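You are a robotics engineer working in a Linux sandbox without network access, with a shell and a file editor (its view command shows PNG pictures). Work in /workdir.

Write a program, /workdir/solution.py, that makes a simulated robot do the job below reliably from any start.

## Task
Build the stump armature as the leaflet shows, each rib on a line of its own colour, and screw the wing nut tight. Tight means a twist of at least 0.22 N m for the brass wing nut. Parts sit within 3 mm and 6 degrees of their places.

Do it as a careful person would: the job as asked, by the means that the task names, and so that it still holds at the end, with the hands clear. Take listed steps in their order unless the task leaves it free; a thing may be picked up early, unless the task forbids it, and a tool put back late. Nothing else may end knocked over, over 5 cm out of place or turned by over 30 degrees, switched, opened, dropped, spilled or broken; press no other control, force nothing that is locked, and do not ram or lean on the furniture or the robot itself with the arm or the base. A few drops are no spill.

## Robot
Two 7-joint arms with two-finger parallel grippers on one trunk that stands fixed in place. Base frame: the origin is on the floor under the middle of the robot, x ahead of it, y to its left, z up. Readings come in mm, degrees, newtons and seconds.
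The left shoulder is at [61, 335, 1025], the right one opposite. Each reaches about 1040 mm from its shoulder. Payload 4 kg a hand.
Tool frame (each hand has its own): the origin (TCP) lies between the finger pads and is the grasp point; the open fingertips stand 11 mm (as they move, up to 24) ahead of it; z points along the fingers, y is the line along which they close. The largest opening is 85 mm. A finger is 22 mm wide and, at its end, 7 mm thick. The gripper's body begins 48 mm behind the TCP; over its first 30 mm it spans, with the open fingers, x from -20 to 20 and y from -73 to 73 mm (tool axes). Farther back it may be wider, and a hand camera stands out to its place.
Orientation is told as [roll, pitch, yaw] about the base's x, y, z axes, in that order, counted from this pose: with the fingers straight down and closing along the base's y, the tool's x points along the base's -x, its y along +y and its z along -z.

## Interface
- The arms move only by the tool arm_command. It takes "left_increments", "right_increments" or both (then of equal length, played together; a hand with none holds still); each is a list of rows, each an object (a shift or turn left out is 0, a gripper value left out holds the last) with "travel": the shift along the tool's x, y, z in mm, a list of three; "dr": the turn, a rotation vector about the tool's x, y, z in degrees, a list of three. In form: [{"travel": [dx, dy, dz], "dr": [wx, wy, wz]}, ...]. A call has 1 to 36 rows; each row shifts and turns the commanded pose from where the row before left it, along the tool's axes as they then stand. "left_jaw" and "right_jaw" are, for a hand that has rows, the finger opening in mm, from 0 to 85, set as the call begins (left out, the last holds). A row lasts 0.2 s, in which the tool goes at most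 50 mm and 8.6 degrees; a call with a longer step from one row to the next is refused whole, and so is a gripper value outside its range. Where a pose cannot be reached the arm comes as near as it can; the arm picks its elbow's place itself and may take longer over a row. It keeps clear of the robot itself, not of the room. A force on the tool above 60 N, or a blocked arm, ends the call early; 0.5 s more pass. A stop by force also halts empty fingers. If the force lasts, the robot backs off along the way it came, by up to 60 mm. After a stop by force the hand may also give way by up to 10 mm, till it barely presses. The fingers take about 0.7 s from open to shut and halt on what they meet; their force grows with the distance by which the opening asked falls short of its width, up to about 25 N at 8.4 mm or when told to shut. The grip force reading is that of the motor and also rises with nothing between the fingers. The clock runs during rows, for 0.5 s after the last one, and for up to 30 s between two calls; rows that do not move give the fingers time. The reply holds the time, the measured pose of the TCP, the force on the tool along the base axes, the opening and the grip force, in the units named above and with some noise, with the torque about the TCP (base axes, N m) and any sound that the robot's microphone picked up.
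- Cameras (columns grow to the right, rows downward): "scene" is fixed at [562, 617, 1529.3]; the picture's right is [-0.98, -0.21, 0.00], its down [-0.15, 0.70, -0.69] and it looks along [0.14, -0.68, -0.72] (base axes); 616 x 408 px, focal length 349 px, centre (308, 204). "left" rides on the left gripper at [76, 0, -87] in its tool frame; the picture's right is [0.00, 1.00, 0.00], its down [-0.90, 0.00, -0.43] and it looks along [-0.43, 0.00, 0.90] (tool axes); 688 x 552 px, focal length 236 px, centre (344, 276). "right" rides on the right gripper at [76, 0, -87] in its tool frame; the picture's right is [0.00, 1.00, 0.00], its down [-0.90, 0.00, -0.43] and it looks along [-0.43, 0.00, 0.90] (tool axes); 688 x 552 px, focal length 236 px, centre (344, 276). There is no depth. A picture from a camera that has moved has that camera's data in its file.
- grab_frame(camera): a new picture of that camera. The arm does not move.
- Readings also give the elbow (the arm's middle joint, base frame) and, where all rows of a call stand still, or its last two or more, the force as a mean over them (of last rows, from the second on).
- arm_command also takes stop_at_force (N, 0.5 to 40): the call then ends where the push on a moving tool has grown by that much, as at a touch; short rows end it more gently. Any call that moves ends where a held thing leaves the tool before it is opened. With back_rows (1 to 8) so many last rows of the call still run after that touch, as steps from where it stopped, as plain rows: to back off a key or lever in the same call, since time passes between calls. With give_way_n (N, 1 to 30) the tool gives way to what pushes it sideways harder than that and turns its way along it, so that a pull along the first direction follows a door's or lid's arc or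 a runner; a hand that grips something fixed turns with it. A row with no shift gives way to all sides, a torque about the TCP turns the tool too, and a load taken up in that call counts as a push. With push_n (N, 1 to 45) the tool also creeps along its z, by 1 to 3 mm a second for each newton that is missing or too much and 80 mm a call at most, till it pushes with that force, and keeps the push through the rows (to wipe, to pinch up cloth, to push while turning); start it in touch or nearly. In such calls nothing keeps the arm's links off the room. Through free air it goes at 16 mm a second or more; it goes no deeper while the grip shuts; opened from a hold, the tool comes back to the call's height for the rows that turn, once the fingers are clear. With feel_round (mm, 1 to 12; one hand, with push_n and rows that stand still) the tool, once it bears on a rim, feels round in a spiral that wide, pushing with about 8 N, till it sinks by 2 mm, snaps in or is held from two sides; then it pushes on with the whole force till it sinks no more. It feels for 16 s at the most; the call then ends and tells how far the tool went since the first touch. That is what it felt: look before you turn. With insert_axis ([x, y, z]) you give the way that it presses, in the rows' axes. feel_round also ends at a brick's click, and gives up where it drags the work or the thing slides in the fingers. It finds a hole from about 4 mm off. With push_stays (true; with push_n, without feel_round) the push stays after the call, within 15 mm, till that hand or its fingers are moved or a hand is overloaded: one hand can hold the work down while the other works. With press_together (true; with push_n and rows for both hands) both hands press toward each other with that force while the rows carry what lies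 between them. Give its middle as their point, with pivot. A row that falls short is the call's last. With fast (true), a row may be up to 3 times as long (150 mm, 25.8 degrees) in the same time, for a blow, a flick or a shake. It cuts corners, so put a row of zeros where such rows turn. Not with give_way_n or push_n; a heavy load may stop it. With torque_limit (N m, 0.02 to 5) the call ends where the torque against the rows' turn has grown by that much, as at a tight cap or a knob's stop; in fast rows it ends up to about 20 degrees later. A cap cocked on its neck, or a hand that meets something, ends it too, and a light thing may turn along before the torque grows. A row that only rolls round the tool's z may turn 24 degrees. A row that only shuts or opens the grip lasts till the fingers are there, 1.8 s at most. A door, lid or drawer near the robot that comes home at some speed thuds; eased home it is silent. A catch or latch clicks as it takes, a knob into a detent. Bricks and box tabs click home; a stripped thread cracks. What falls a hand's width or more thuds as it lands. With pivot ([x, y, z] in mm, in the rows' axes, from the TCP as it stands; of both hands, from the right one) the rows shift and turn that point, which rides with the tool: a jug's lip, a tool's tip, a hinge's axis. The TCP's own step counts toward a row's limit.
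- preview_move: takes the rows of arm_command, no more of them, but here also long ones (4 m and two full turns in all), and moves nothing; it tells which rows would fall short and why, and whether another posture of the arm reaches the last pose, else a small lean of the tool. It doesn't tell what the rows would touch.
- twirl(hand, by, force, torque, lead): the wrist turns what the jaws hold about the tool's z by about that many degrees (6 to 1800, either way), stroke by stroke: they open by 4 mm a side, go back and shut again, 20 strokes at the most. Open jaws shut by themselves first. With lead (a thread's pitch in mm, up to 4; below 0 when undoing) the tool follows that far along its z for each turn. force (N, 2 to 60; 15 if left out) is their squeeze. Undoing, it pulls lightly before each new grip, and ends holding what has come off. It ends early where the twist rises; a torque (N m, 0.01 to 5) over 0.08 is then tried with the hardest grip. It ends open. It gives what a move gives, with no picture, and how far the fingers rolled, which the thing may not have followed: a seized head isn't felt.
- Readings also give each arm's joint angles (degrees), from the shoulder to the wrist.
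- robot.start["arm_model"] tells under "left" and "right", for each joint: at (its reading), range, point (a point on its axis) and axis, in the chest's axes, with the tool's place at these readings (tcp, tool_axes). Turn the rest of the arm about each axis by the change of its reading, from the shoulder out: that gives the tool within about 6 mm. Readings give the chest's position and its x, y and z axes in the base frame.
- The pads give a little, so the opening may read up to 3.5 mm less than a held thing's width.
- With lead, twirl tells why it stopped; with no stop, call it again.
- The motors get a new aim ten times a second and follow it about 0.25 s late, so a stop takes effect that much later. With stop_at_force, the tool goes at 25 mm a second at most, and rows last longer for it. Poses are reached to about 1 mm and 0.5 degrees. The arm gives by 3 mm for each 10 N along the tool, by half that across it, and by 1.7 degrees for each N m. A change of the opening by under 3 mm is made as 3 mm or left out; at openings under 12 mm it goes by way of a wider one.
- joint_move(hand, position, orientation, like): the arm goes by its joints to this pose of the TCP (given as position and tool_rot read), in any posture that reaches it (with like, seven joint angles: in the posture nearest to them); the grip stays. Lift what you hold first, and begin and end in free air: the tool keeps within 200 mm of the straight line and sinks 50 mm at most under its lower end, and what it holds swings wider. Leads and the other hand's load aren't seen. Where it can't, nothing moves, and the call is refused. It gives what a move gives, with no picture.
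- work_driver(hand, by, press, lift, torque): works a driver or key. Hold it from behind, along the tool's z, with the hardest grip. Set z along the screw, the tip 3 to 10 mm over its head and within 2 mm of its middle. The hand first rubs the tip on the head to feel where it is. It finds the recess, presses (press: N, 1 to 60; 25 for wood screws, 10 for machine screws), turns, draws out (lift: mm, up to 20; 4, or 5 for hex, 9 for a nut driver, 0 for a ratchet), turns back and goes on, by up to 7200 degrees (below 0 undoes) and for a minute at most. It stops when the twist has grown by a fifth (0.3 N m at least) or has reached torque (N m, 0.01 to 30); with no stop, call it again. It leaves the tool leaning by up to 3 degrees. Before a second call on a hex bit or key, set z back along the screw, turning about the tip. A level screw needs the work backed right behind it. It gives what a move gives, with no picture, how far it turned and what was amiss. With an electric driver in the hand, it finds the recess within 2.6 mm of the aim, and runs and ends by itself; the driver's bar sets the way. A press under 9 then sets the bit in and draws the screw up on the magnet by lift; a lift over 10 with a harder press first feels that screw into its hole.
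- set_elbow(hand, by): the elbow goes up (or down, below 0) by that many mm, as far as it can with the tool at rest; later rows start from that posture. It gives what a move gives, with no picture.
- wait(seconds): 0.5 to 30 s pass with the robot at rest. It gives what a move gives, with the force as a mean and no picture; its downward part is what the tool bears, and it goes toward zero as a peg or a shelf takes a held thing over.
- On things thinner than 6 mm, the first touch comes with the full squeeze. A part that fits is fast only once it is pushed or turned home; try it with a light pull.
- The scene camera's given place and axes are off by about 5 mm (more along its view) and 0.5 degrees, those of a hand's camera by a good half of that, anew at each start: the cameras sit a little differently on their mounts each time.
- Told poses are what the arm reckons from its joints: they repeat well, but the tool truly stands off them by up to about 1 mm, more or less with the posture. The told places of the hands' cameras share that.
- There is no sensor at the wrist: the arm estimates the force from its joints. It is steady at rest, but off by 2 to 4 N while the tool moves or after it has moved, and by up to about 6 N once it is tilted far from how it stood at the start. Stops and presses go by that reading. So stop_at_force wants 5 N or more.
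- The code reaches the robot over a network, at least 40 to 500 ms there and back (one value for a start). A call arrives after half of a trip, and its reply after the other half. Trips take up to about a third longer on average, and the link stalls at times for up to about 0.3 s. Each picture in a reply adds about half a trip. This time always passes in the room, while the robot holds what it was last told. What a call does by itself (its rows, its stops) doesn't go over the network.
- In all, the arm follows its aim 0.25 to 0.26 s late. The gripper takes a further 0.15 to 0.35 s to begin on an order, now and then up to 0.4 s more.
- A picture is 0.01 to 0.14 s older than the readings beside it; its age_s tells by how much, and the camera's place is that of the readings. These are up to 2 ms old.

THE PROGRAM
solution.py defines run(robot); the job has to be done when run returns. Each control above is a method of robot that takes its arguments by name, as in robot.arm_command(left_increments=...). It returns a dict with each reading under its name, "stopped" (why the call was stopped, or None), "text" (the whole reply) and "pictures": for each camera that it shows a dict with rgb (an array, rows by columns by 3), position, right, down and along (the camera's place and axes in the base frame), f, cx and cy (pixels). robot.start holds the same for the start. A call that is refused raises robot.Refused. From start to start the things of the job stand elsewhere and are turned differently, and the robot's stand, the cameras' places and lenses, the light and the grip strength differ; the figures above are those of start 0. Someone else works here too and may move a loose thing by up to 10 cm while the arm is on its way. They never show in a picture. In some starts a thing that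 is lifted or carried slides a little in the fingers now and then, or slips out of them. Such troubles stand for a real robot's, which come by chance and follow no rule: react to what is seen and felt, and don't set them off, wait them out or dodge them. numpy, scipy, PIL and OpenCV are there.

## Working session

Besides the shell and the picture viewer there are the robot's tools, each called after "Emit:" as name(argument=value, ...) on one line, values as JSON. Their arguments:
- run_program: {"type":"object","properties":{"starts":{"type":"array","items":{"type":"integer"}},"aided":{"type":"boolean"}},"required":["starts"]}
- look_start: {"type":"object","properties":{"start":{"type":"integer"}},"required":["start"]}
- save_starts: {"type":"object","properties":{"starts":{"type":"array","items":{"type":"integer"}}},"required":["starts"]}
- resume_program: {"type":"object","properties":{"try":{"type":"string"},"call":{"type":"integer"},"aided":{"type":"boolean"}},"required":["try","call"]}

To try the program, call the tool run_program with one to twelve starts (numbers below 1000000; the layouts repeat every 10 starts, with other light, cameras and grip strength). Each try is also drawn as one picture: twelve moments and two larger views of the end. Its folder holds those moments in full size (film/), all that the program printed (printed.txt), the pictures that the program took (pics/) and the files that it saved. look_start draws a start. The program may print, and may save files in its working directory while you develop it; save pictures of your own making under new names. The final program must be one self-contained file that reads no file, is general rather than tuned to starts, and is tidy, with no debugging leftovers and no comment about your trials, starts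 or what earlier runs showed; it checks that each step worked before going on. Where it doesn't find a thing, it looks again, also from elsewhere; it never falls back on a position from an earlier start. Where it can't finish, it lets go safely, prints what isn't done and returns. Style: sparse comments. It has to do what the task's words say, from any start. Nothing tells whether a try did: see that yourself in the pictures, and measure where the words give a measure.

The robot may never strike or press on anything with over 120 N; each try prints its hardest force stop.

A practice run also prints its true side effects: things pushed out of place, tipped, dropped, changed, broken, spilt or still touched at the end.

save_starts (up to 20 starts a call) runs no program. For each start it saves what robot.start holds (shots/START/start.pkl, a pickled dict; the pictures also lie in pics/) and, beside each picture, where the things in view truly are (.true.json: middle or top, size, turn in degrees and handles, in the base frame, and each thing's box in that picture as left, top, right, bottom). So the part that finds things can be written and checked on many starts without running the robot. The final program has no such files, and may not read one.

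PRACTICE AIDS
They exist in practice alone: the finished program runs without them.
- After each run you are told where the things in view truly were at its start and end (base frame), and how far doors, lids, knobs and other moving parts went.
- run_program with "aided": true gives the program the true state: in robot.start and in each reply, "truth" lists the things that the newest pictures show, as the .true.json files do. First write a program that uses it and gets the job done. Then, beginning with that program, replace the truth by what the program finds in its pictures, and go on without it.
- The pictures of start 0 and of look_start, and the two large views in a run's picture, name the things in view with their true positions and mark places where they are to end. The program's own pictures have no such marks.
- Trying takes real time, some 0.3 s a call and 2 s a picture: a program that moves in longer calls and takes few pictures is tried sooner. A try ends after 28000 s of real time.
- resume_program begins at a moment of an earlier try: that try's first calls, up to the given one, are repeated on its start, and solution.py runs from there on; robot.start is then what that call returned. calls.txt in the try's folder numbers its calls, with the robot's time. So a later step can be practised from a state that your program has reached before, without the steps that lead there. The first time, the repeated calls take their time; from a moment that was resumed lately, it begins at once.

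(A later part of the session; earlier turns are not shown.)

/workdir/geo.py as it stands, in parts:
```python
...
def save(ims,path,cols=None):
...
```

Emit:
run_program(starts=[0,3,4], aided=true)

```text
start 0: the program ran to its end; ended at 839 s after 360 calls; force stops 0; side effects: none; picture: runs/011_start0/film.png
truly, at the start (base frame, mm): armature base middle [673.0, -114.0, 834.0], turned -81.0 degrees; large slotted disc middle [610.0, 103.0, 752.0], turned -88.0 degrees; spacer tube middle [706.0, 210.0, 750.0], turned -76.0 degrees; small slotted disc middle [607.0, 262.0, 752.0], turned -55.0 degrees; spacer tube middle [719.0, 265.0, 750.0], turned -106.0 degrees; small slotted disc middle [780.0, 89.0, 752.0], turned -32.0 degrees; spacer tube middle [667.0, 358.0, 750.0], turned -82.0 degrees; red root rib middle [754.0, -302.0, 811.0], turned -1.0 degrees; blue branch rib middle [749.0, -440.0, 811.0], turned -1.0 degrees; red root rib middle [753.0, -348.0, 811.0], turned -1.0 degrees; blue branch rib middle [749.0, -486.0, 811.0], turned -1.0 degrees; red root rib middle [753.0, -394.0, 811.0], turned -1.0 degrees; blue branch rib middle [748.0, -532.0, 811.0], turned -1.0 degrees; branch stub middle [601.0, -273.0, 762.0], turned -105.0 degrees; branch stub middle [608.0, -363.0, 762.0], turned -89.0 degrees; branch stub middle [608.0, -412.0, 762.0], turned -96.0 degrees
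truly, at the end (base frame, mm): armature base middle [673.0, -113.0, 834.0], turned -69.0 degrees; large slotted disc middle [673.0, -113.0, 796.0], turned -126.0 degrees; small slotted disc middle [673.0, -113.0, 884.0], turned -125.0 degrees; small slotted disc middle [673.0, -113.0, 840.0], turned -65.0 degrees; red root rib middle [610.0, -107.0, 829.0], turned 173.0 degrees; blue branch rib middle [649.0, -58.0, 829.0], turned 113.0 degrees; red root rib middle [711.0, -62.0, 829.0], turned 53.0 degrees; blue branch rib middle [638.0, -163.0, 829.0], turned -126.0 degrees; red root rib middle [699.0, -171.0, 829.0], turned -68.0 degrees; blue branch rib middle [733.0, -118.0, 829.0], turned -3.0 degrees; branch stub middle [618.0, 82.0, 749.0], turned -153.0 degrees; branch stub middle [563.0, -271.0, 749.0], turned -20.0 degrees; branch stub middle [793.0, -144.0, 762.0], turned -131.0 degrees; crown ring middle [673.0, -113.0, 903.0], turned -118.0 degrees; brass wing nut middle [673.0, -113.0, 935.0], turned -114.0 degrees; rib rack middle [750.0, -417.0, 751.0], turned -91.0 degrees
Again: the small disc slipped out

start 3: the program ran to its end; ended at 463 s after 231 calls; force stops 0; side effects: none; picture: runs/011_start3/film.png
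truly, at the start (base frame, mm): armature base middle [636.0, -103.0, 834.0], turned -98.0 degrees; large slotted disc middle [641.0, 105.0, 752.0], turned -90.0 degrees; spacer tube middle [728.0, 204.0, 750.0], turned -85.0 degrees; small slotted disc middle [625.0, 279.0, 752.0], turned -59.0 degrees; spacer tube middle [724.0, 247.0, 750.0], turned -88.0 degrees; small slotted disc middle [786.0, 104.0, 752.0], turned -52.0 degrees; spacer tube middle [770.0, 346.0, 750.0], turned -70.0 degrees; red root rib middle [744.0, -325.0, 811.0], turned 1.0 degrees; blue branch rib middle [744.0, -463.0, 811.0], turned 1.0 degrees; red root rib middle [745.0, -371.0, 811.0], turned 1.0 degrees; blue branch rib middle [744.0, -509.0, 811.0], turned 1.0 degrees; red root rib middle [746.0, -417.0, 811.0], turned 1.0 degrees; blue branch rib middle [745.0, -555.0, 811.0], turned 1.0 degrees; branch stub middle [632.0, -268.0, 762.0], turned -101.0 degrees; branch stub middle [582.0, -334.0, 762.0], turned -71.0 degrees; branch stub middle [647.0, -394.0, 762.0], turned -124.0 degrees
truly, at the end (base frame, mm): armature base middle [636.0, -103.0, 834.0], turned -98.0 degrees; large slotted disc middle [636.0, -103.0, 796.0], turned -97.0 degrees; small slotted disc middle [636.0, -103.0, 884.0], turned -97.0 degrees; small slotted disc middle [636.0, -103.0, 840.0], turned -37.0 degrees; red root rib middle [586.0, -65.0, 829.0], turned 142.0 degrees; blue branch rib middle [749.0, -239.0, 744.0], turned -58.0 degrees; red root rib middle [695.0, -78.0, 829.0], turned 22.0 degrees; blue branch rib middle [644.0, -38.0, 829.0], turned 83.0 degrees; red root rib middle [628.0, -166.0, 829.0], turned -97.0 degrees; blue branch rib middle [581.0, -126.0, 829.0], turned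 -157.0 degrees; branch stub middle [632.0, -268.0, 762.0], turned -101.0 degrees; branch stub middle [582.0, -334.0, 762.0], turned -71.0 degrees; branch stub middle [647.0, -394.0, 762.0], turned -124.0 degrees; crown ring middle [816.0, 251.0, 754.0], turned -115.0 degrees; brass wing nut middle [627.0, -466.0, 751.0], turned -18.0 degrees; wooden bridge middle [571.0, 565.0, 750.0], turned -90.0 degrees
Again: the blue rib slipped out
Not done: no blue rib was found

start 4: the program ran to its end; ended at 979 s after 375 calls; force stops 0; side effects: ar nut on the floor; picture: runs/011_start4/film.png
truly, at the start (base frame, mm): armature base middle [693.0, -113.0, 834.0], turned -86.0 degrees; large slotted disc middle [575.0, 90.0, 752.0], turned -76.0 degrees; spacer tube middle [745.0, 188.0, 750.0], turned -119.0 degrees; small slotted disc middle [634.0, 242.0, 752.0], turned -47.0 degrees; spacer tube middle [777.0, 265.0, 750.0], turned -82.0 degrees; small slotted disc middle [767.0, 86.0, 752.0], turned -73.0 degrees; spacer tube middle [657.0, 341.0, 750.0], turned -92.0 degrees; red root rib middle [769.0, -278.0, 811.0], turned -7.0 degrees; blue branch rib middle [750.0, -415.0, 811.0], turned -7.0 degrees; red root rib middle [764.0, -324.0, 811.0], turned -7.0 degrees; blue branch rib middle [744.0, -460.0, 811.0], turned -7.0 degrees; red root rib middle [758.0, -369.0, 811.0], turned -7.0 degrees; blue branch rib middle [739.0, -506.0, 811.0], turned -7.0 degrees; branch stub middle [572.0, -281.0, 762.0], turned -123.0 degrees; branch stub middle [520.0, -260.0, 762.0], turned -101.0 degrees; branch stub middle [654.0, -394.0, 762.0], turned -109.0 degrees
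truly, at the end (base frame, mm): armature base middle [687.0, -110.0, 834.0], turned -86.0 degrees; large slotted disc middle [687.0, -109.0, 796.0], turned -87.0 degrees; small slotted disc middle [687.0, -110.0, 884.0], turned -87.0 degrees; small slotted disc middle [687.0, -110.0, 840.0], turned -147.0 degrees; red root rib middle [630.0, -80.0, 829.0], turned 151.0 degrees; blue branch rib middle [683.0, -49.0, 829.0], turned 93.0 degrees; red root rib middle [740.0, -75.0, 829.0], turned 32.0 degrees; blue branch rib middle [636.0, -142.0, 829.0], turned -147.0 degrees; red root rib middle [690.0, -173.0, 829.0], turned -87.0 degrees; blue branch rib middle [740.0, -136.0, 829.0], turned -27.0 degrees; branch stub middle [681.0, -13.0, 843.0], turned -24.0 degrees; branch stub middle [605.0, -162.0, 843.0], turned 164.0 degrees; branch stub middle [773.0, -153.0, 843.0], turned 8.0 degrees; crown ring middle [687.0, -110.0, 903.0], turned -119.0 degrees; brass wing nut middle [14.0, -491.0, 8.0], turned -77.0 degrees; vent pin middle [651.0, 545.0, 779.0], turned -90.0 degrees
```

```bash
cd /workdir; grep -v "^[0-9]*    \|spot\|STEP" runs/011_start0/log.txt | cut -c1-135 | sed -n '/AGAIN/,$p' | grep -v "sight\|fetch\|held spacer\|held red\|held blue" | head -90
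```

```text
272 AGAIN the small disc slipped out
296 held small disc [1.0, 0.4, -0.2] [0.2, -0.7, 0.2] 0.9 [np.float32(1.38), np.float32(1.32), np.float32(0.77), np.float32(0.63)]
298 held small disc [-0.0, 0.0, -0.1] [-0.0, -0.1, -0.0] 0.92 [np.float32(1.4), np.float32(1.37), np.float32(0.91), np.float32(0.63)]
306 seat -0.41 [0.7, -1.0, 107.9]
312 placed small disc [-0.0, 0.3, 0.0] [0.0, 0.0, 0.0] 0.86
348 deck 0.39
354 in [24.3, 0.0, 0.5]
362 placed red rib [-0.1, -0.7, 0.0] [0.0, 0.1, 0.5] 0.88
383 deck 0.03
387 in [23.5, 0.3, 0.6]
393 placed red rib [1.0, 0.6, 0.0] [0.3, -0.4, 0.6] 0.86
412 deck -0.18
416 in [24.6, -0.2, 0.2]
423 placed red rib [-0.3, 0.2, 0.0] [-0.0, -0.0, -0.3] 0.88
450 deck 7.01
456 in [25.3, -0.0, 7.6]
463 placed blue rib [2.8, -0.2, 0.0] [0.2, 0.8, 0.0] 0.82
484 deck -0.2
489 in [25.2, 0.2, 0.3]
498 placed blue rib [-0.5, -0.4, 0.0] [-0.3, 0.2, 0.1] 0.93
519 deck -0.69
526 in [24.5, -0.1, 0.2]
532 placed blue rib [-1.3, 1.0, 0.0] [0.3, 0.6, 0.9] 0.79
560 held cap [1.8, -0.4, -0.3] [-0.1, -0.6, -0.0] 0.86 [np.float32(1.19), np.float32(1.13), np.float32(1.12), np.float32(0.61)]
563 held cap [-0.0, -0.0, -0.0] [0.0, -0.3, -0.0] 0.86 [np.float32(1.2), np.float32(1.15), np.float32(1.14), np.float32(0.61)]
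571 seat 0.44 [0.7, -1.4, 124.8]
576 placed cap [0.1, 0.4, 0.0] [0.0, 0.0, 0.0] 0.9
608 held wing nut [-1.4, -0.1, 2.7] [0.0, 2.1, 0.4] 0.84 [np.float32(1.37), np.float32(1.12), np.float32(0.88), np.float32(0.88)]
611 held wing nut [-0.8, 0.2, 1.5] [-0.2, 0.3, 1.6] 0.59 [np.float32(1.09), np.float32(0.94), np.float32(0.9), np.float32(0.74)]
616 nut down [0.5, -0.7, 165.3]
626 stroke 0 [674.3, -113.6, 949.2] [0.09, -0.01, 0.05] 16.8
644 stroke 1 [674.1, -113.4, 946.3] [0.4, 0.13, -0.05] 16.8
660 stroke 2 [674.1, -113.4, 942.7] [0.53, -0.1, -0.06] 16.8
674 stroke 3 [675.4, -112.4, 943.2] [0.09, -0.06, 0.02] 19.6
685 placed wing nut [0.2, -0.4, 1.6] [0.0, 0.0, -2.0] 0.53
685 stub plan 13.39 20 72.78 [0.2, -0.3, -0.9]
711 held stub [-0.3, 0.1, -0.2] [0.6, 0.8, -0.0] 0.86 [np.float32(1.39), np.float32(1.02), np.float32(1.0), np.float32(1.11)]
716 stub in [-1.0, -0.5, -2.9]
728 placed stub [-0.2, -0.5, -1.1] [0.0, -0.0, 0.0] 0.25
728 stub plan 18.54 10 -154.7 [0.3, 0.4, -0.9]
748 held stub [-0.8, 0.0, 0.1] [0.1, 0.5, 0.0] 0.81 [np.float32(1.35), np.float32(1.1), np.float32(0.93), np.float32(0.77)]
755 stub in [-0.6, 0.9, 4.1]
764 stub in [8.9, 1.2, -15.7]
780 placed stub [0.1, -0.6, 0.8] [0.5, 0.0, -0.0] 0.28
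780 stub plan 25.63 60 -15.66 [0.3, -0.1, -0.9]
805 held stub [0.1, -0.9, -1.4] [-1.0, -0.2, 0.0] 0.82 [np.float32(1.37), np.float32(1.22), np.float32(1.01), np.float32(1.03)]
812 stub in [-1.2, -0.0, 12.3]
820 stub in [5.1, -3.9, -4.5]
830 placed stub [-0.1, 0.5, 1.2] [-0.1, -0.0, 0.0] 0.14
```

View /workdir/runs/011_start0/film.png

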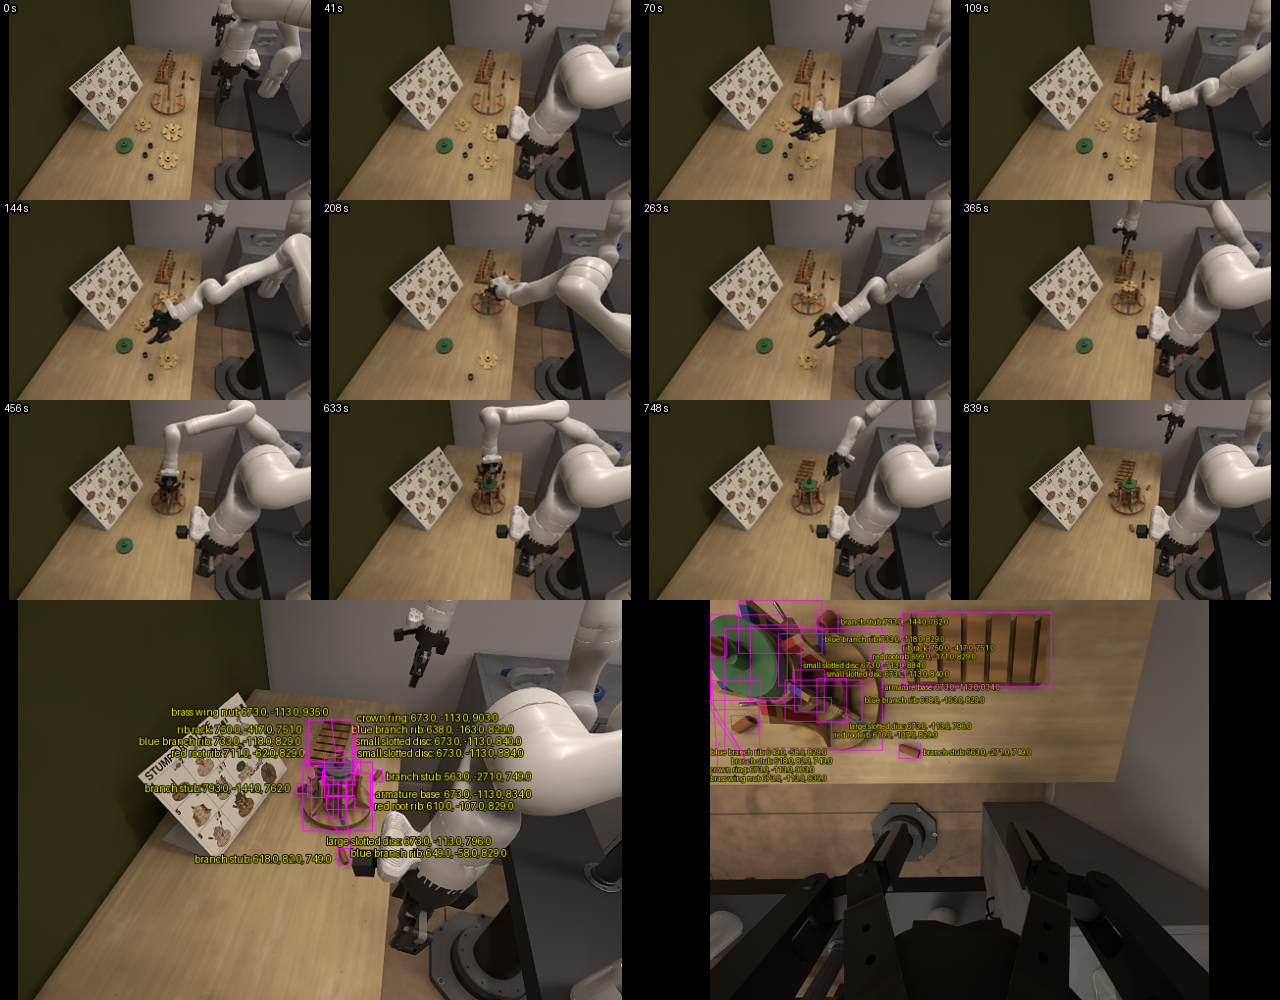

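```bash
cd /workdir; awk '$1>=611 && $1<=700' runs/011_start0/log.txt | grep -v spot | cut -c1-260; echo; grep -n "stroke\|nut" runs/011_start4/log.txt | cut -c1-110 | head -24; grep "sight" runs/011_start0/log.txt | tail -8
```

```text
611    r play [673.1, -112.7, 973.5] err [-0.0, -0.1, -0.8] [-0.1, 0.1, 0.3] F [0.8, -2.6, 0.7] w 17.6 [18, 56, -5, 30, 4, 96, -1]   
611 held wing nut [-0.8, 0.2, 1.5] [-0.2, 0.3, 1.6] 0.59 [np.float32(1.09), np.float32(0.94), np.float32(0.9), np.float32(0.74)]
613    r play [672.4, -112.6, 957.0] err [0.6, -0.4, -0.1] [0.0, -0.1, -0.1] F [1.7, -1.5, 1.1] w 17.6 [18, 56, -5, 33, 4, 93, -1]   
614    r play [672.4, -112.6, 957.0] err [0.5, -0.3, -0.2] [0.0, -0.1, -0.1] F [1.7, -1.3, 1.1] w 17.6 [18, 56, -5, 33, 4, 93, -1]   
616    r play [672.7, -112.8, 940.9] err [0.2, -0.6, 11.2] [0.0, -0.0, -0.1] F [2.3, -1.6, 0.8] w 16.8 [18, 56, -5, 34, 4, 92, -1] {'stop_at_force': 5} stopped in row 5 (right hand): the force on the tool changed by as much as was asked; the commanded pose now
616 nut down [0.5, -0.7, 165.3]
620    r play [672.9, -113.4, 952.1] err [0.4, -0.2, -1.9] [-0.4, -0.3, -2.0] F [2.9, -2.4, 3.4] w 28.0 [15, 57, -18, 34, 16, 93, 82] {'push_n': 4}  
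626    r play [673.3, -113.6, 950.2] err [1.0, 0.0, -1.0] [0.6, -0.1, 2.4] F [6.5, -3.7, 3.8] w 16.8 [22, 56, 11, 35, -9, 92, -86] {'push_n': 4, 'torque_limit': 0.3}  
626 stroke 0 [674.3, -113.6, 949.2] [0.09, -0.01, 0.05] 16.8
633    r play [674.3, -113.6, 949.2] err [-2.0, 1.2, -2.9] [-0.2, 0.3, -0.3] F [1.8, -0.2, 0.2] w 52.0 [12, 58, -30, 34, 25, 93, 81]   
644    r play [674.3, -113.6, 949.2] err [-0.2, 0.2, -2.9] [0.0, -0.3, -0.2] F [5.3, -2.6, 2.2] w 16.8 [20, 55, 1, 36, -1, 90, -89] {'push_n': 4, 'torque_limit': 0.3}  
644 stroke 1 [674.1, -113.4, 946.3] [0.4, 0.13, -0.05] 16.8
649    r play [674.1, -113.4, 946.3] err [-1.5, 0.2, -2.4] [-0.3, 0.8, -0.1] F [1.8, -1.2, 0.3] w 52.0 [10, 60, -38, 34, 32, 94, 79]   
660    r play [674.1, -113.4, 946.3] err [0.0, 0.0, -3.6] [-0.1, -0.0, 0.0] F [3.7, -3.5, 3.6] w 16.8 [18, 56, -6, 37, 5, 89, -91] {'push_n': 4, 'torque_limit': 0.3}  
660 stroke 2 [674.1, -113.4, 942.7] [0.53, -0.1, -0.06] 16.8
666    r play [674.1, -113.4, 942.7] err [-1.4, 0.2, -3.3] [0.0, 0.9, -0.0] F [0.9, -1.7, 2.0] w 51.6 [10, 60, -38, 35, 32, 93, 79]   
674    r play [674.1, -113.4, 942.7] err [1.3, 1.0, 0.5] [3.4, 1.8, 158.3] F [0.7, -1.5, -0.3] w 19.6 [10, 58, -34, 36, 28, 91, 58] {'push_n': 4, 'torque_limit': 0.3} stopped in row 7 (right hand): the torque grew by the amount asked; the commanded pose is now
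674 stroke 3 [675.4, -112.4, 943.2] [0.09, -0.06, 0.02] 19.6
676    r play [675.4, -112.4, 943.2] err [0.1, 0.0, -0.1] [0.4, 0.6, -0.0] F [1.2, -1.9, 1.2] w 44.8 [10, 59, -34, 35, 28, 92, 58]   
677    r play [675.4, -112.4, 973.2] err [0.6, -0.6, -0.4] [0.5, 0.6, -0.0] F [1.0, -1.2, -0.1] w 44.8 [12, 59, -34, 30, 28, 97, 60]   
681    r play [620.1, -131.5, 985.0] err [-0.0, -0.2, 1.0] [0.3, 0.2, -0.1] F [1.1, -1.3, 1.9] w 70.0 [5, 27, -21, 90, 16, 40, -13]   
681 sight [674.6, -111.5, 764.1] [0.8, 0.8, 0.3] -0.19 0.43
685    r play [581.2, -203.7, 1030.0] err [-0.4, 1.0, 0.4] [-0.2, -0.3, 0.4] F [-0.2, -1.6, 2.5] w 70.0 [-24, 24, -41, 91, 3, 49, 32]   
685 sight [673.8, -111.6, 764.3] [0.0, 0.8, 0.5] 2.67 0.57
685 placed wing nut [0.2, -0.4, 1.6] [0.0, 0.0, -2.0] 0.53
685 STEP 14
685 stub plan 13.39 20 72.78 [0.2, -0.3, -0.9]
685 fetch stub [601.7, -272.2, 740.0] -30.0 12.82
691    r play [592.3, -266.7, 975.0] err [-0.2, -0.4, -0.2] [-0.0, 0.4, -0.2] F [1.7, -0.9, 0.1] w 50.0 [11, 25, -5, 92, 21, 51, -57]   
692    r play [592.3, -266.7, 840.1] err [0.6, 0.0, -1.1] [-0.1, 0.0, 0.1] F [1.1, -1.0, 1.3] w 50.0 [15, 36, 0, 102, 28, 30, -68]   
695    r play [598.6, -270.2, 811.4] err [-0.4, -0.0, 0.4] [-0.1, 0.0, -0.0] F [0.8, -3.1, -0.6] w 32.0 [15, 39, 2, 103, 29, 26, -69]   
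697    r play [598.6, -270.2, 781.4] err [-0.1, 0.2, -0.6] [-0.0, 0.0, -0.0] F [1.5, -0.3, 1.7] w 32.0 [17, 43, 4, 103, 30, 22, -71] {'stop_at_force': 8}  
698    r play [598.6, -270.2, 781.4] err [-0.0, 0.3, -0.1] [-0.0, 0.0, -0.0] F [1.4, -0.8, 1.9] w 18.0 [17, 43, 4, 103, 30, 22, -71]   

10:30 spot wing nut [541.2, -354.0, 740.0] 130.0 0.25 0.91
353:579 fetch wing nut [541.2, -354.0, 740.0] -50.0 19.65
356:586 spot wing nut [542.0, -354.3, 740.0] 131.99 0.35 0.86
361:596 held wing nut [-2.7, 0.0, 1.4] [0.0, 2.2, -0.1] 0.83 [np.float32(1.38), np.float32(1.24), np.float32(0
364:599 held wing nut [-0.9, 0.1, 1.2] [-0.1, 0.6, -0.2] 0.84 [np.float32(1.38), np.float32(1.22), np.float32(
369:605 nut down [-0.3, -0.0, 167.8]
372:616 stroke 0 [687.5, -112.7, 955.0] [0.25, -0.47, -0.06] 17.8
375:632 stroke 1 [688.2, -113.6, 951.3] [0.22, -0.35, -0.13] 0.0
378:647 stroke 2 [688.0, -113.5, 951.4] [0.16, -0.18, 0.05] 0.0
381:660 stroke 3 [688.2, -113.6, 951.3] [0.35, -0.28, -0.05] 0.0
384:677 stroke 4 [688.0, -113.4, 951.5] [0.24, -0.35, -0.05] 0.0
387:694 stroke 5 [687.7, -113.4, 951.3] [-0.07, -0.21, -0.22] 0.0
390:708 stroke 6 [687.7, -113.2, 951.4] [0.23, -0.16, 0.17] 0.0
393:723 stroke 7 [688.0, -113.9, 951.3] [0.21, -0.2, 0.1] 0.0
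396:738 stroke 8 [688.2, -113.8, 951.3] [0.12, -0.27, -0.13] 0.0
399:755 stroke 9 [688.4, -113.4, 951.4] [0.23, -0.17, -0.03] 0.0
402:769 stroke 10 [688.0, -113.3, 951.4] [0.3, -0.21, -0.05] 0.0
405:784 stroke 11 [688.4, -113.2, 951.4] [0.09, -0.2, 0.03] 0.0
408:798 stroke 12 [687.9, -113.4, 951.4] [0.11, -0.19, -0.22] 0.0
411:812 stroke 13 [688.2, -113.7, 951.5] [0.08, -0.11, -0.19] 0.0
414:824 stroke 14 [687.6, -113.0, 951.6] [0.08, -0.12, -0.02] 0.0
419:830 placed wing nut [2.1, 1.7, 2.6] [0.0, 0.0, 3.9] 0.26
681 sight [674.6, -111.5, 764.1] [0.8, 0.8, 0.3] -0.19 0.43
685 sight [673.8, -111.6, 764.3] [0.0, 0.8, 0.5] 2.67 0.57
724 sight [675.2, -111.0, 763.0] [1.4, 0.6, -1.3] 0.58 0.41
728 sight [673.8, -111.7, 764.6] [-0.0, -0.1, 0.3] 0.28 0.56
776 sight [674.9, -111.5, 763.2] [1.1, 0.2, -1.4] 0.18 0.43
780 sight [673.8, -111.8, 764.3] [0.0, -0.1, -0.3] 1.31 0.58
825 sight [674.5, -111.5, 763.3] [0.7, 0.3, -1.0] 1.54 0.46
830 sight [673.5, -111.6, 764.0] [-0.3, 0.2, -0.3] 1.93 0.57
```

```bash
cd /workdir; python3 - <<'E'
from PIL import Image
import numpy as np
a=np.array(Image.open('runs/011_start0/fits2.jpg'));b=np.array(Image.open('runs/011_start4/fits2.jpg'))
print(a.shape,b.shape)
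Image.fromarray(np.concatenate([a[240:],b[240:720]])).save('v/a.png')
E
```

```text
(960, 1920, 3) (960, 1920, 3)
```

View /workdir/v/a.png

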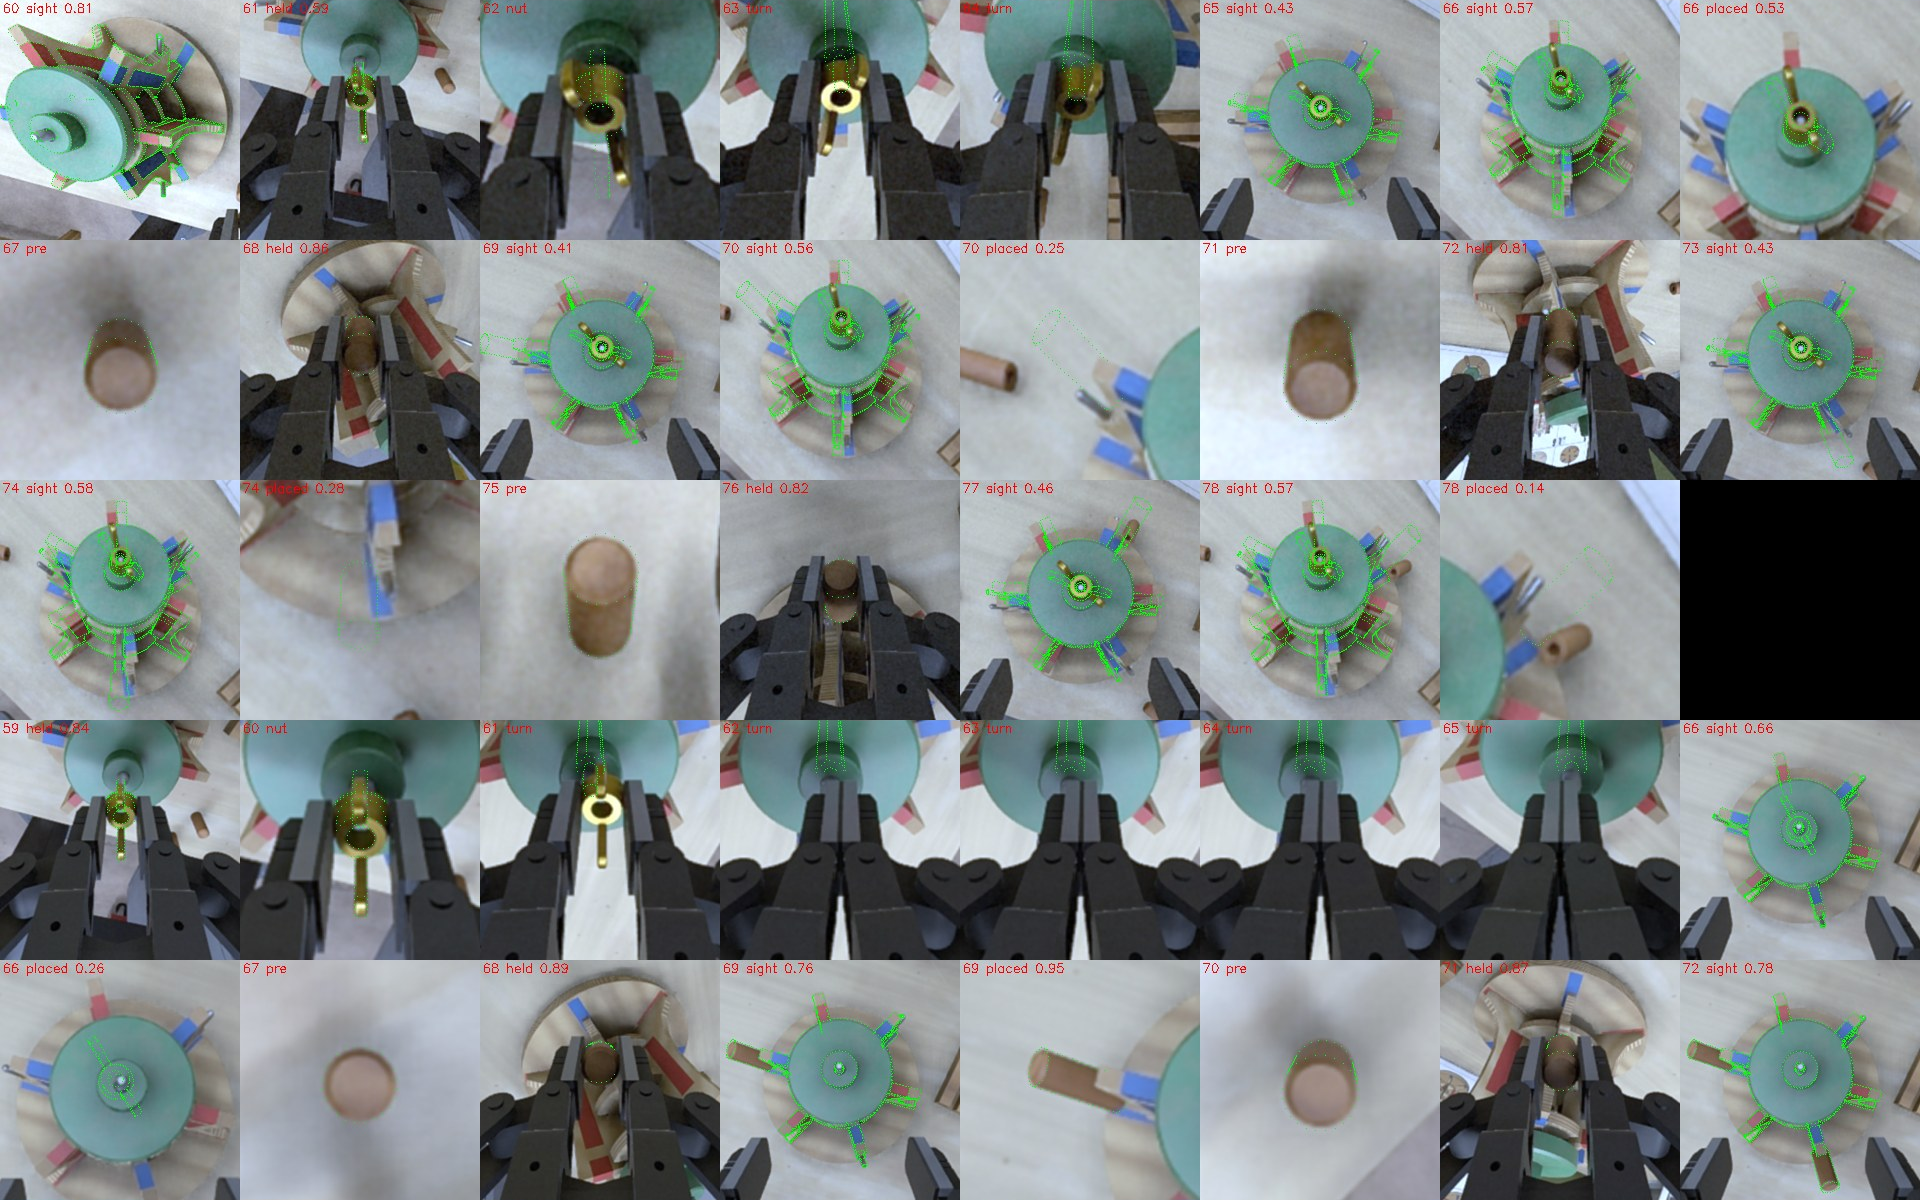

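```bash
cd /workdir; ls; wc -l src/*.py; cat mk.sh ed.py; cat src/a_head.py src/b_arm.py
```

```text
__pycache__
dv.py
ed.py
explore_old.py
fake.py
geo.py
kin.py
ld.py
lib0.py
lib1.py
mk.sh
mont.py
mounts.pkl
pics
runs
shots
solution.py
src
start0
t1.py
t10.py
t11.py
t12.py
t13.py
t14.py
t15.py
t16.py
t17.py
t2.py
t3.py
t4.py
t5.py
t6.py
t7.py
t8.py
t9.py
v
   77 src/a_head.py
  192 src/b_arm.py
  101 src/c_view.py
  223 src/d_shape.py
  122 src/e_find.py
  385 src/j_job.py
   41 src/z_dev.py
 1141 total
#!/bin/sh
cd /workdir
if [ "$1" = final ]; then cat src/[a-y]_*.py | grep -v '#DEV' > solution.py; else cat src/[a-z]_*.py > solution.py; fi
python3 -m py_compile solution.py && wc -l solution.py
def sub(f,a,b,n=1):
    f='/workdir/src/'+f;s=open(f).read(); assert a in s,(f,a); open(f,'w').write(s.replace(a,b) if n==0 else s.replace(a,b,n))
def cut(f,a,b,new):
    f='/workdir/src/'+f;s=open(f).read();i=s.index(a);j=s.index(b,i) if b else len(s);open(f,'w').write(s[:i]+new+s[j:])
from copy import copy
from functools import cached_property
from itertools import product

import cv2
import numpy as np
from scipy import ndimage
from scipy.optimize import least_squares
from scipy.spatial.transform import Rotation as Rot

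TABLE = 740.0
RACK = 746.0
DECK = 764.0
TIP = 929.0
UP = np.array([0.0, 0.0, 1.0])
FLIP = np.diag([-1.0, 1.0, -1.0])


class Failed(Exception):
    """The job cannot be finished."""


    """A step went wrong and has to be tried anew."""


def rot(axis, deg):
    c, s = np.cos(np.radians(deg)), np.sin(np.radians(deg))
    return np.array({'x': [[1, 0, 0], [0, c, -s], [0, s, c]],
                     'y': [[c, 0, s], [0, 1, 0], [-s, 0, c]],
                     'z': [[c, -s, 0], [s, c, 0], [0, 0, 1]]}[axis], float)


def spin(v):
    return Rot.from_rotvec(v, degrees=True).as_matrix()


def unspin(R):
    return Rot.from_matrix(R).as_rotvec(degrees=True)


def wrap(a, period=360.0):
    return (a + period / 2) % period - period / 2


def norm(v):
    return float(np.linalg.norm(v))


def unit(v):
    return np.asarray(v, float) / max(norm(v), 1e-9)


def way(az):
    return np.array([np.cos(np.radians(az)), np.sin(np.radians(az)), 0.0])


def azimuth(v):
    return float(np.degrees(np.arctan2(v[1], v[0])))


def at(p, z):
    return np.array([p[0], p[1], z], float)


def grid(xs, ys, zs):
    return np.stack(np.meshgrid(xs, ys, zs), -1).reshape(-1, 3).astype(float)


def tool(az, tilt):
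    """Tool axes with the camera towards az and the fingers tilted from straight down that way."""
    return rot('z', az) @ rot('y', -tilt) @ np.diag([1.0, -1.0, -1.0])


def tip_reach(opening):
    return float(np.interp(opening, [12, 25, 40, 60, 85], [23.5, 23.2, 21.7, 18.0, 10.5]))

# ---------------------------------------------------------------- arms

class Arm:
    LIMITS = np.array([175, 126, 175, 145, 175, 117, 175.0])
    UPPER, FORE, HAND = 420.8, 314.3, 309.5

    def __init__(self, robot, side):
        self.robot, self.side = robot, side
        self.sign = 1 if side == 'left' else -1
        self.shoulder = np.array([60.0, 331.0 * self.sign, 1025.0])
        self.mount, self.wood = np.zeros(6), None
        self.base, self.yaw = None, None
        self.held = None
        self.read(robot.start)
        self.aim, self.aim_R = self.p, self.R
        C, M = camera_pose((robot.start['pictures'].get(side) or robot.grab_frame(camera=side)['pictures'][side]))
        self.camera = self.R.T @ (C - self.p), self.R.T @ M

    def read(self, reply):
        s = self.side
        self.reply = reply
        self.p = np.array(reply[s + '_position'], float)
        self.R = Rot.from_euler('xyz', reply[s + '_tool_rot'], degrees=True).as_matrix() @ FLIP
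        self.force = np.array(reply[s + '_wrist_force'], float)
        self.width = reply[s + '_gripper_width']
        self.joints = np.array(reply[s + '_joint angles'], float)
        self.stopped = reply['stopped']

    def check_hold(self):
        if self.held and self.width < 3:
            thing, self.held = self.held, None
            raise Again(f'the {thing.kind.name} slipped out')

    def facing(self, p):
        return azimuth(np.asarray(p) - self.shoulder)

    def bearing(self, az, p):
        """An azimuth at p, unwrapped to the range through which the wrist can turn."""
        middle = self.facing(p) + 10 * self.sign
        return middle + wrap(az - middle)

    def eased(self, p, R):
        """The pose, leaning towards the shoulder by as much as the reach asks."""
        leans = (spin(a * way(self.facing(p) - 90)) @ R for a in range(0, 45, 3))
        return p, next((Q for Q in leans if norm(p - self.HAND * Q[:, 2] - self.shoulder) < 712), R)

    def holding(self, thing):
        """The pose of the hand that puts what it holds there."""
        R = thing.R @ self.held.R.T
        return thing.p - R @ self.held.p, R

    def postures(self, p, R):
        """Elbow-up joint angles for a pose, each with a cost that grows near the limits of the arm."""
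        wrist = p - self.HAND * R[:, 2]
        a, b, d = self.UPPER, self.FORE, norm(wrist - self.shoulder)
        if not 250 < d < 728:
            return []
        n = (wrist - self.shoulder) / d
        up = unit(UP - n * n[2])
        along = (a * a - b * b + d * d) / (2 * d)
        found = []
        for swivel in range(-60, 61, 15):
            out = up * np.cos(np.radians(swivel)) + np.cross(n, up) * np.sin(np.radians(swivel))
            u = (n * along + np.sqrt(a * a - along ** 2) * out) / a
            q1, q2 = azimuth(u), np.degrees(np.arccos(u[2]))
            A = rot('z', q1) @ rot('y', q2)
            g = A.T @ (n * d - u * a) / b
            q3, q4 = azimuth(g), np.degrees(np.arccos(g[2]))
            M = (A @ rot('z', q3) @ rot('y', q4)).T @ R @ np.diag([-1.0, -1.0, 1.0])
            q5, q6, q7 = azimuth(M[:, 2]), np.degrees(np.arccos(M[2, 2])), azimuth([-M[2, 0], M[2, 1]])
            for w in ((q5, q6, q7), (wrap(q5 + 180), -q6, wrap(q7 + 180))):
                q = np.array([-q1, q2, q3, q4, *w]) * [self.sign, 1, self.sign, 1, self.sign, 1, self.sign]
                cramp = np.sum(np.maximum(0, 20 - self.LIMITS + abs(q)) ** 2) / 60 + max(0, d - 700) ** 2 / 150
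                if self.side == 'right':
                    cramp += min(30, max(0, 25 - q[5])) ** 2 / 60
                found.append((abs(swivel) / 30 + abs(q[4]) / 90 + cramp, q))
        return found

    def strain(self, p, R):
        return min((cost for cost, _ in self.postures(p, R)), default=1e3)

    def jump(self, p, R):
        rpy = Rot.from_matrix(R @ FLIP).as_euler('xyz', degrees=True).tolist()
        for _, like in sorted(self.postures(p, R), key=lambda c: c[0] + abs(c[1] - self.joints).sum() / 500)[:4]:
            if norm(self.p - p) < 4 and abs(like - self.joints).max() < 35:
                return
            try:
                self.read(self.robot.joint_move(hand=self.side, position=p.tolist(), orientation=rpy,
                                                like=like.tolist()))
            except self.robot.Refused:
                log('REFUSED', p, self.joints, like)  #DEV
                continue
            self.aim, self.aim_R = (self.p, self.R) if self.stopped else (p, R)
            trace(self, 'jump', p, R)  #DEV
            return
        self.go((p, R))

    def between(self, p0, R0, p1, R1, step, turn):
        """Poses along a straight line; the wrist turns the way that keeps its last joint in range."""
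        az0, az1 = (self.bearing(azimuth(R[:, 0] + np.cross(UP, R[:, 1])), p) for p, R in ((p0, R0), (p1, R1)))
        off = az0 - self.facing(p0)
        if p0 is self.aim and abs(off) > 140 and off * self.sign * self.joints[6] > 0:
            az0 -= 360 * np.sign(off)
        d_az = wrap(az1 - az0) if abs(wrap(az1 - az0)) < 25 else az1 - az0
        rest0 = rot('z', -az0) @ R0
        lean = unspin(rot('z', -az1) @ R1 @ rest0.T)
        n = int(max(1, np.ceil(norm(p1 - p0) / step), np.ceil((abs(d_az) + norm(lean)) / turn)))
        return [(p0 + (p1 - p0) * k, rot('z', az0 + d_az * k) @ spin(lean * k) @ rest0)
                for k in np.arange(1, n + 1) / n]

    def play(self, poses, jaw=None, **options):
        for i in range(0, len(poses), 36):
            rows = []
            for p, R in poses[i:i + 36]:
                rows.append({'travel': (self.aim_R.T @ (p - self.aim)).tolist(),
                             'dr': unspin(self.aim_R.T @ R).tolist()})
                self.aim, self.aim_R = p, R
            call = {self.side + '_increments': rows, **options}
            if jaw is not None and i == 0:
                call[self.side + '_jaw'] = float(jaw)
            self.read(self.robot.arm_command(**call))
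            if self.stopped or options.keys() & {'push_n', 'give_way_n'}:
                self.aim, self.aim_R = self.p, self.R
                break
        trace(self, 'play', *poses[-1], options)  #DEV
        self.check_hold()
        return not self.stopped

    def go(self, *stops, jaw=None, step=40.0, turn=8.0, **options):
        """Move through stops, each a position or a (position, axes) pair; False if something stopped the arm."""
        poses, p0, R0 = [], self.aim, self.aim_R
        for stop in stops:
            p1, R1 = stop if isinstance(stop, tuple) else (stop, R0)
            p1 = np.array(p1, float)
            poses += self.between(p0, R0, p1, R1, step, turn)
            p0, R0 = p1, R1
        done = self.play(poses, jaw, **options)
        if done and not options and norm(self.p - self.aim) < 12:
            trust = 0.5 if norm(self.p - self.aim) < 1.5 else 0.85
            self.aim = self.aim + trust * (self.p - self.aim)
            self.aim_R = spin(trust * unspin(self.R @ self.aim_R.T)) @ self.aim_R
        return done

    def travel(self, p, R, over=990.0, jaw=None):
        """Up to the height over, across, and down."""
        stops = [self.eased(at(self.aim, over), self.aim_R)] * int(self.aim[2] < over - 5)
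        stops += [self.eased(at(p, over), R)] * int(p[2] < over - 5)
        return self.go(*stops * (norm(at(p - self.aim, 0)) > 25), (p, R), jaw=jaw)

    def probe(self, p, force, fine=12.0):
        """Go straight towards p, slowly at the end, and stop at a touch; True if there was one."""
        R, near = self.aim_R, p + min(fine, norm(self.aim - p)) * unit(self.aim - p)
        poses = self.between(self.aim, R, near, R, 40, 8) + self.between(near, R, p, R, 2.5, 8)
        return not self.play(poses, stop_at_force=force)

    def feel(self, axis, push, wide):
        """Feel round for a hole along an axis, and push into it."""
        self.play([(self.aim, self.aim_R)] * 3, push_n=push, feel_round=wide, insert_axis=(self.R.T @ axis).tolist())

    def settle(self, p, R, within=0.6):
        for _ in range(3):
            if norm(self.p - p) < within and norm(unspin(self.R @ R.T)) < 0.6:
                break
            self.go((p, R))

    def grip(self, opening):
        if opening:
            self.held = None
        self.play([(self.aim, self.aim_R)], opening)

    def look(self):
        pic = self.robot.grab_frame(camera=self.side)['pictures'][self.side]
        C, M = camera_pose(pic)
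        self.R = spin(unspin(M @ self.camera[1].T))
        self.p = C - self.R @ self.camera[0]
        view = View(pic, self)
        keep(view, self)  #DEV
        return view


def clearance(p, R, opening, points):
    """The least distance of the hand at a pose from the points."""
    tip, y = tip_reach(opening), opening / 2
    boxes = np.array([(-11, 11, y, y + 7, tip - 9, tip), (-11, 11, y, y + 11, tip - 36, tip - 9),
                      (-20, 20, y - 6, y + 13, -80, tip - 37), (-14, 14, y, y + 33, -80, tip - 43),
                      (-38, 38, 0, 45, -130, -72), (-52, 86, 0, 20, -126, -82), (-46, 46, 0, 46, -330, -126)])
    q = (points - p) @ R
    q[:, 1] = abs(q[:, 1])
    outside = np.maximum(0, np.maximum(boxes[:, None, ::2] - q, q - boxes[:, None, 1::2]))
    return float(np.sqrt((outside ** 2).sum(2).min(initial=1e4)))
```

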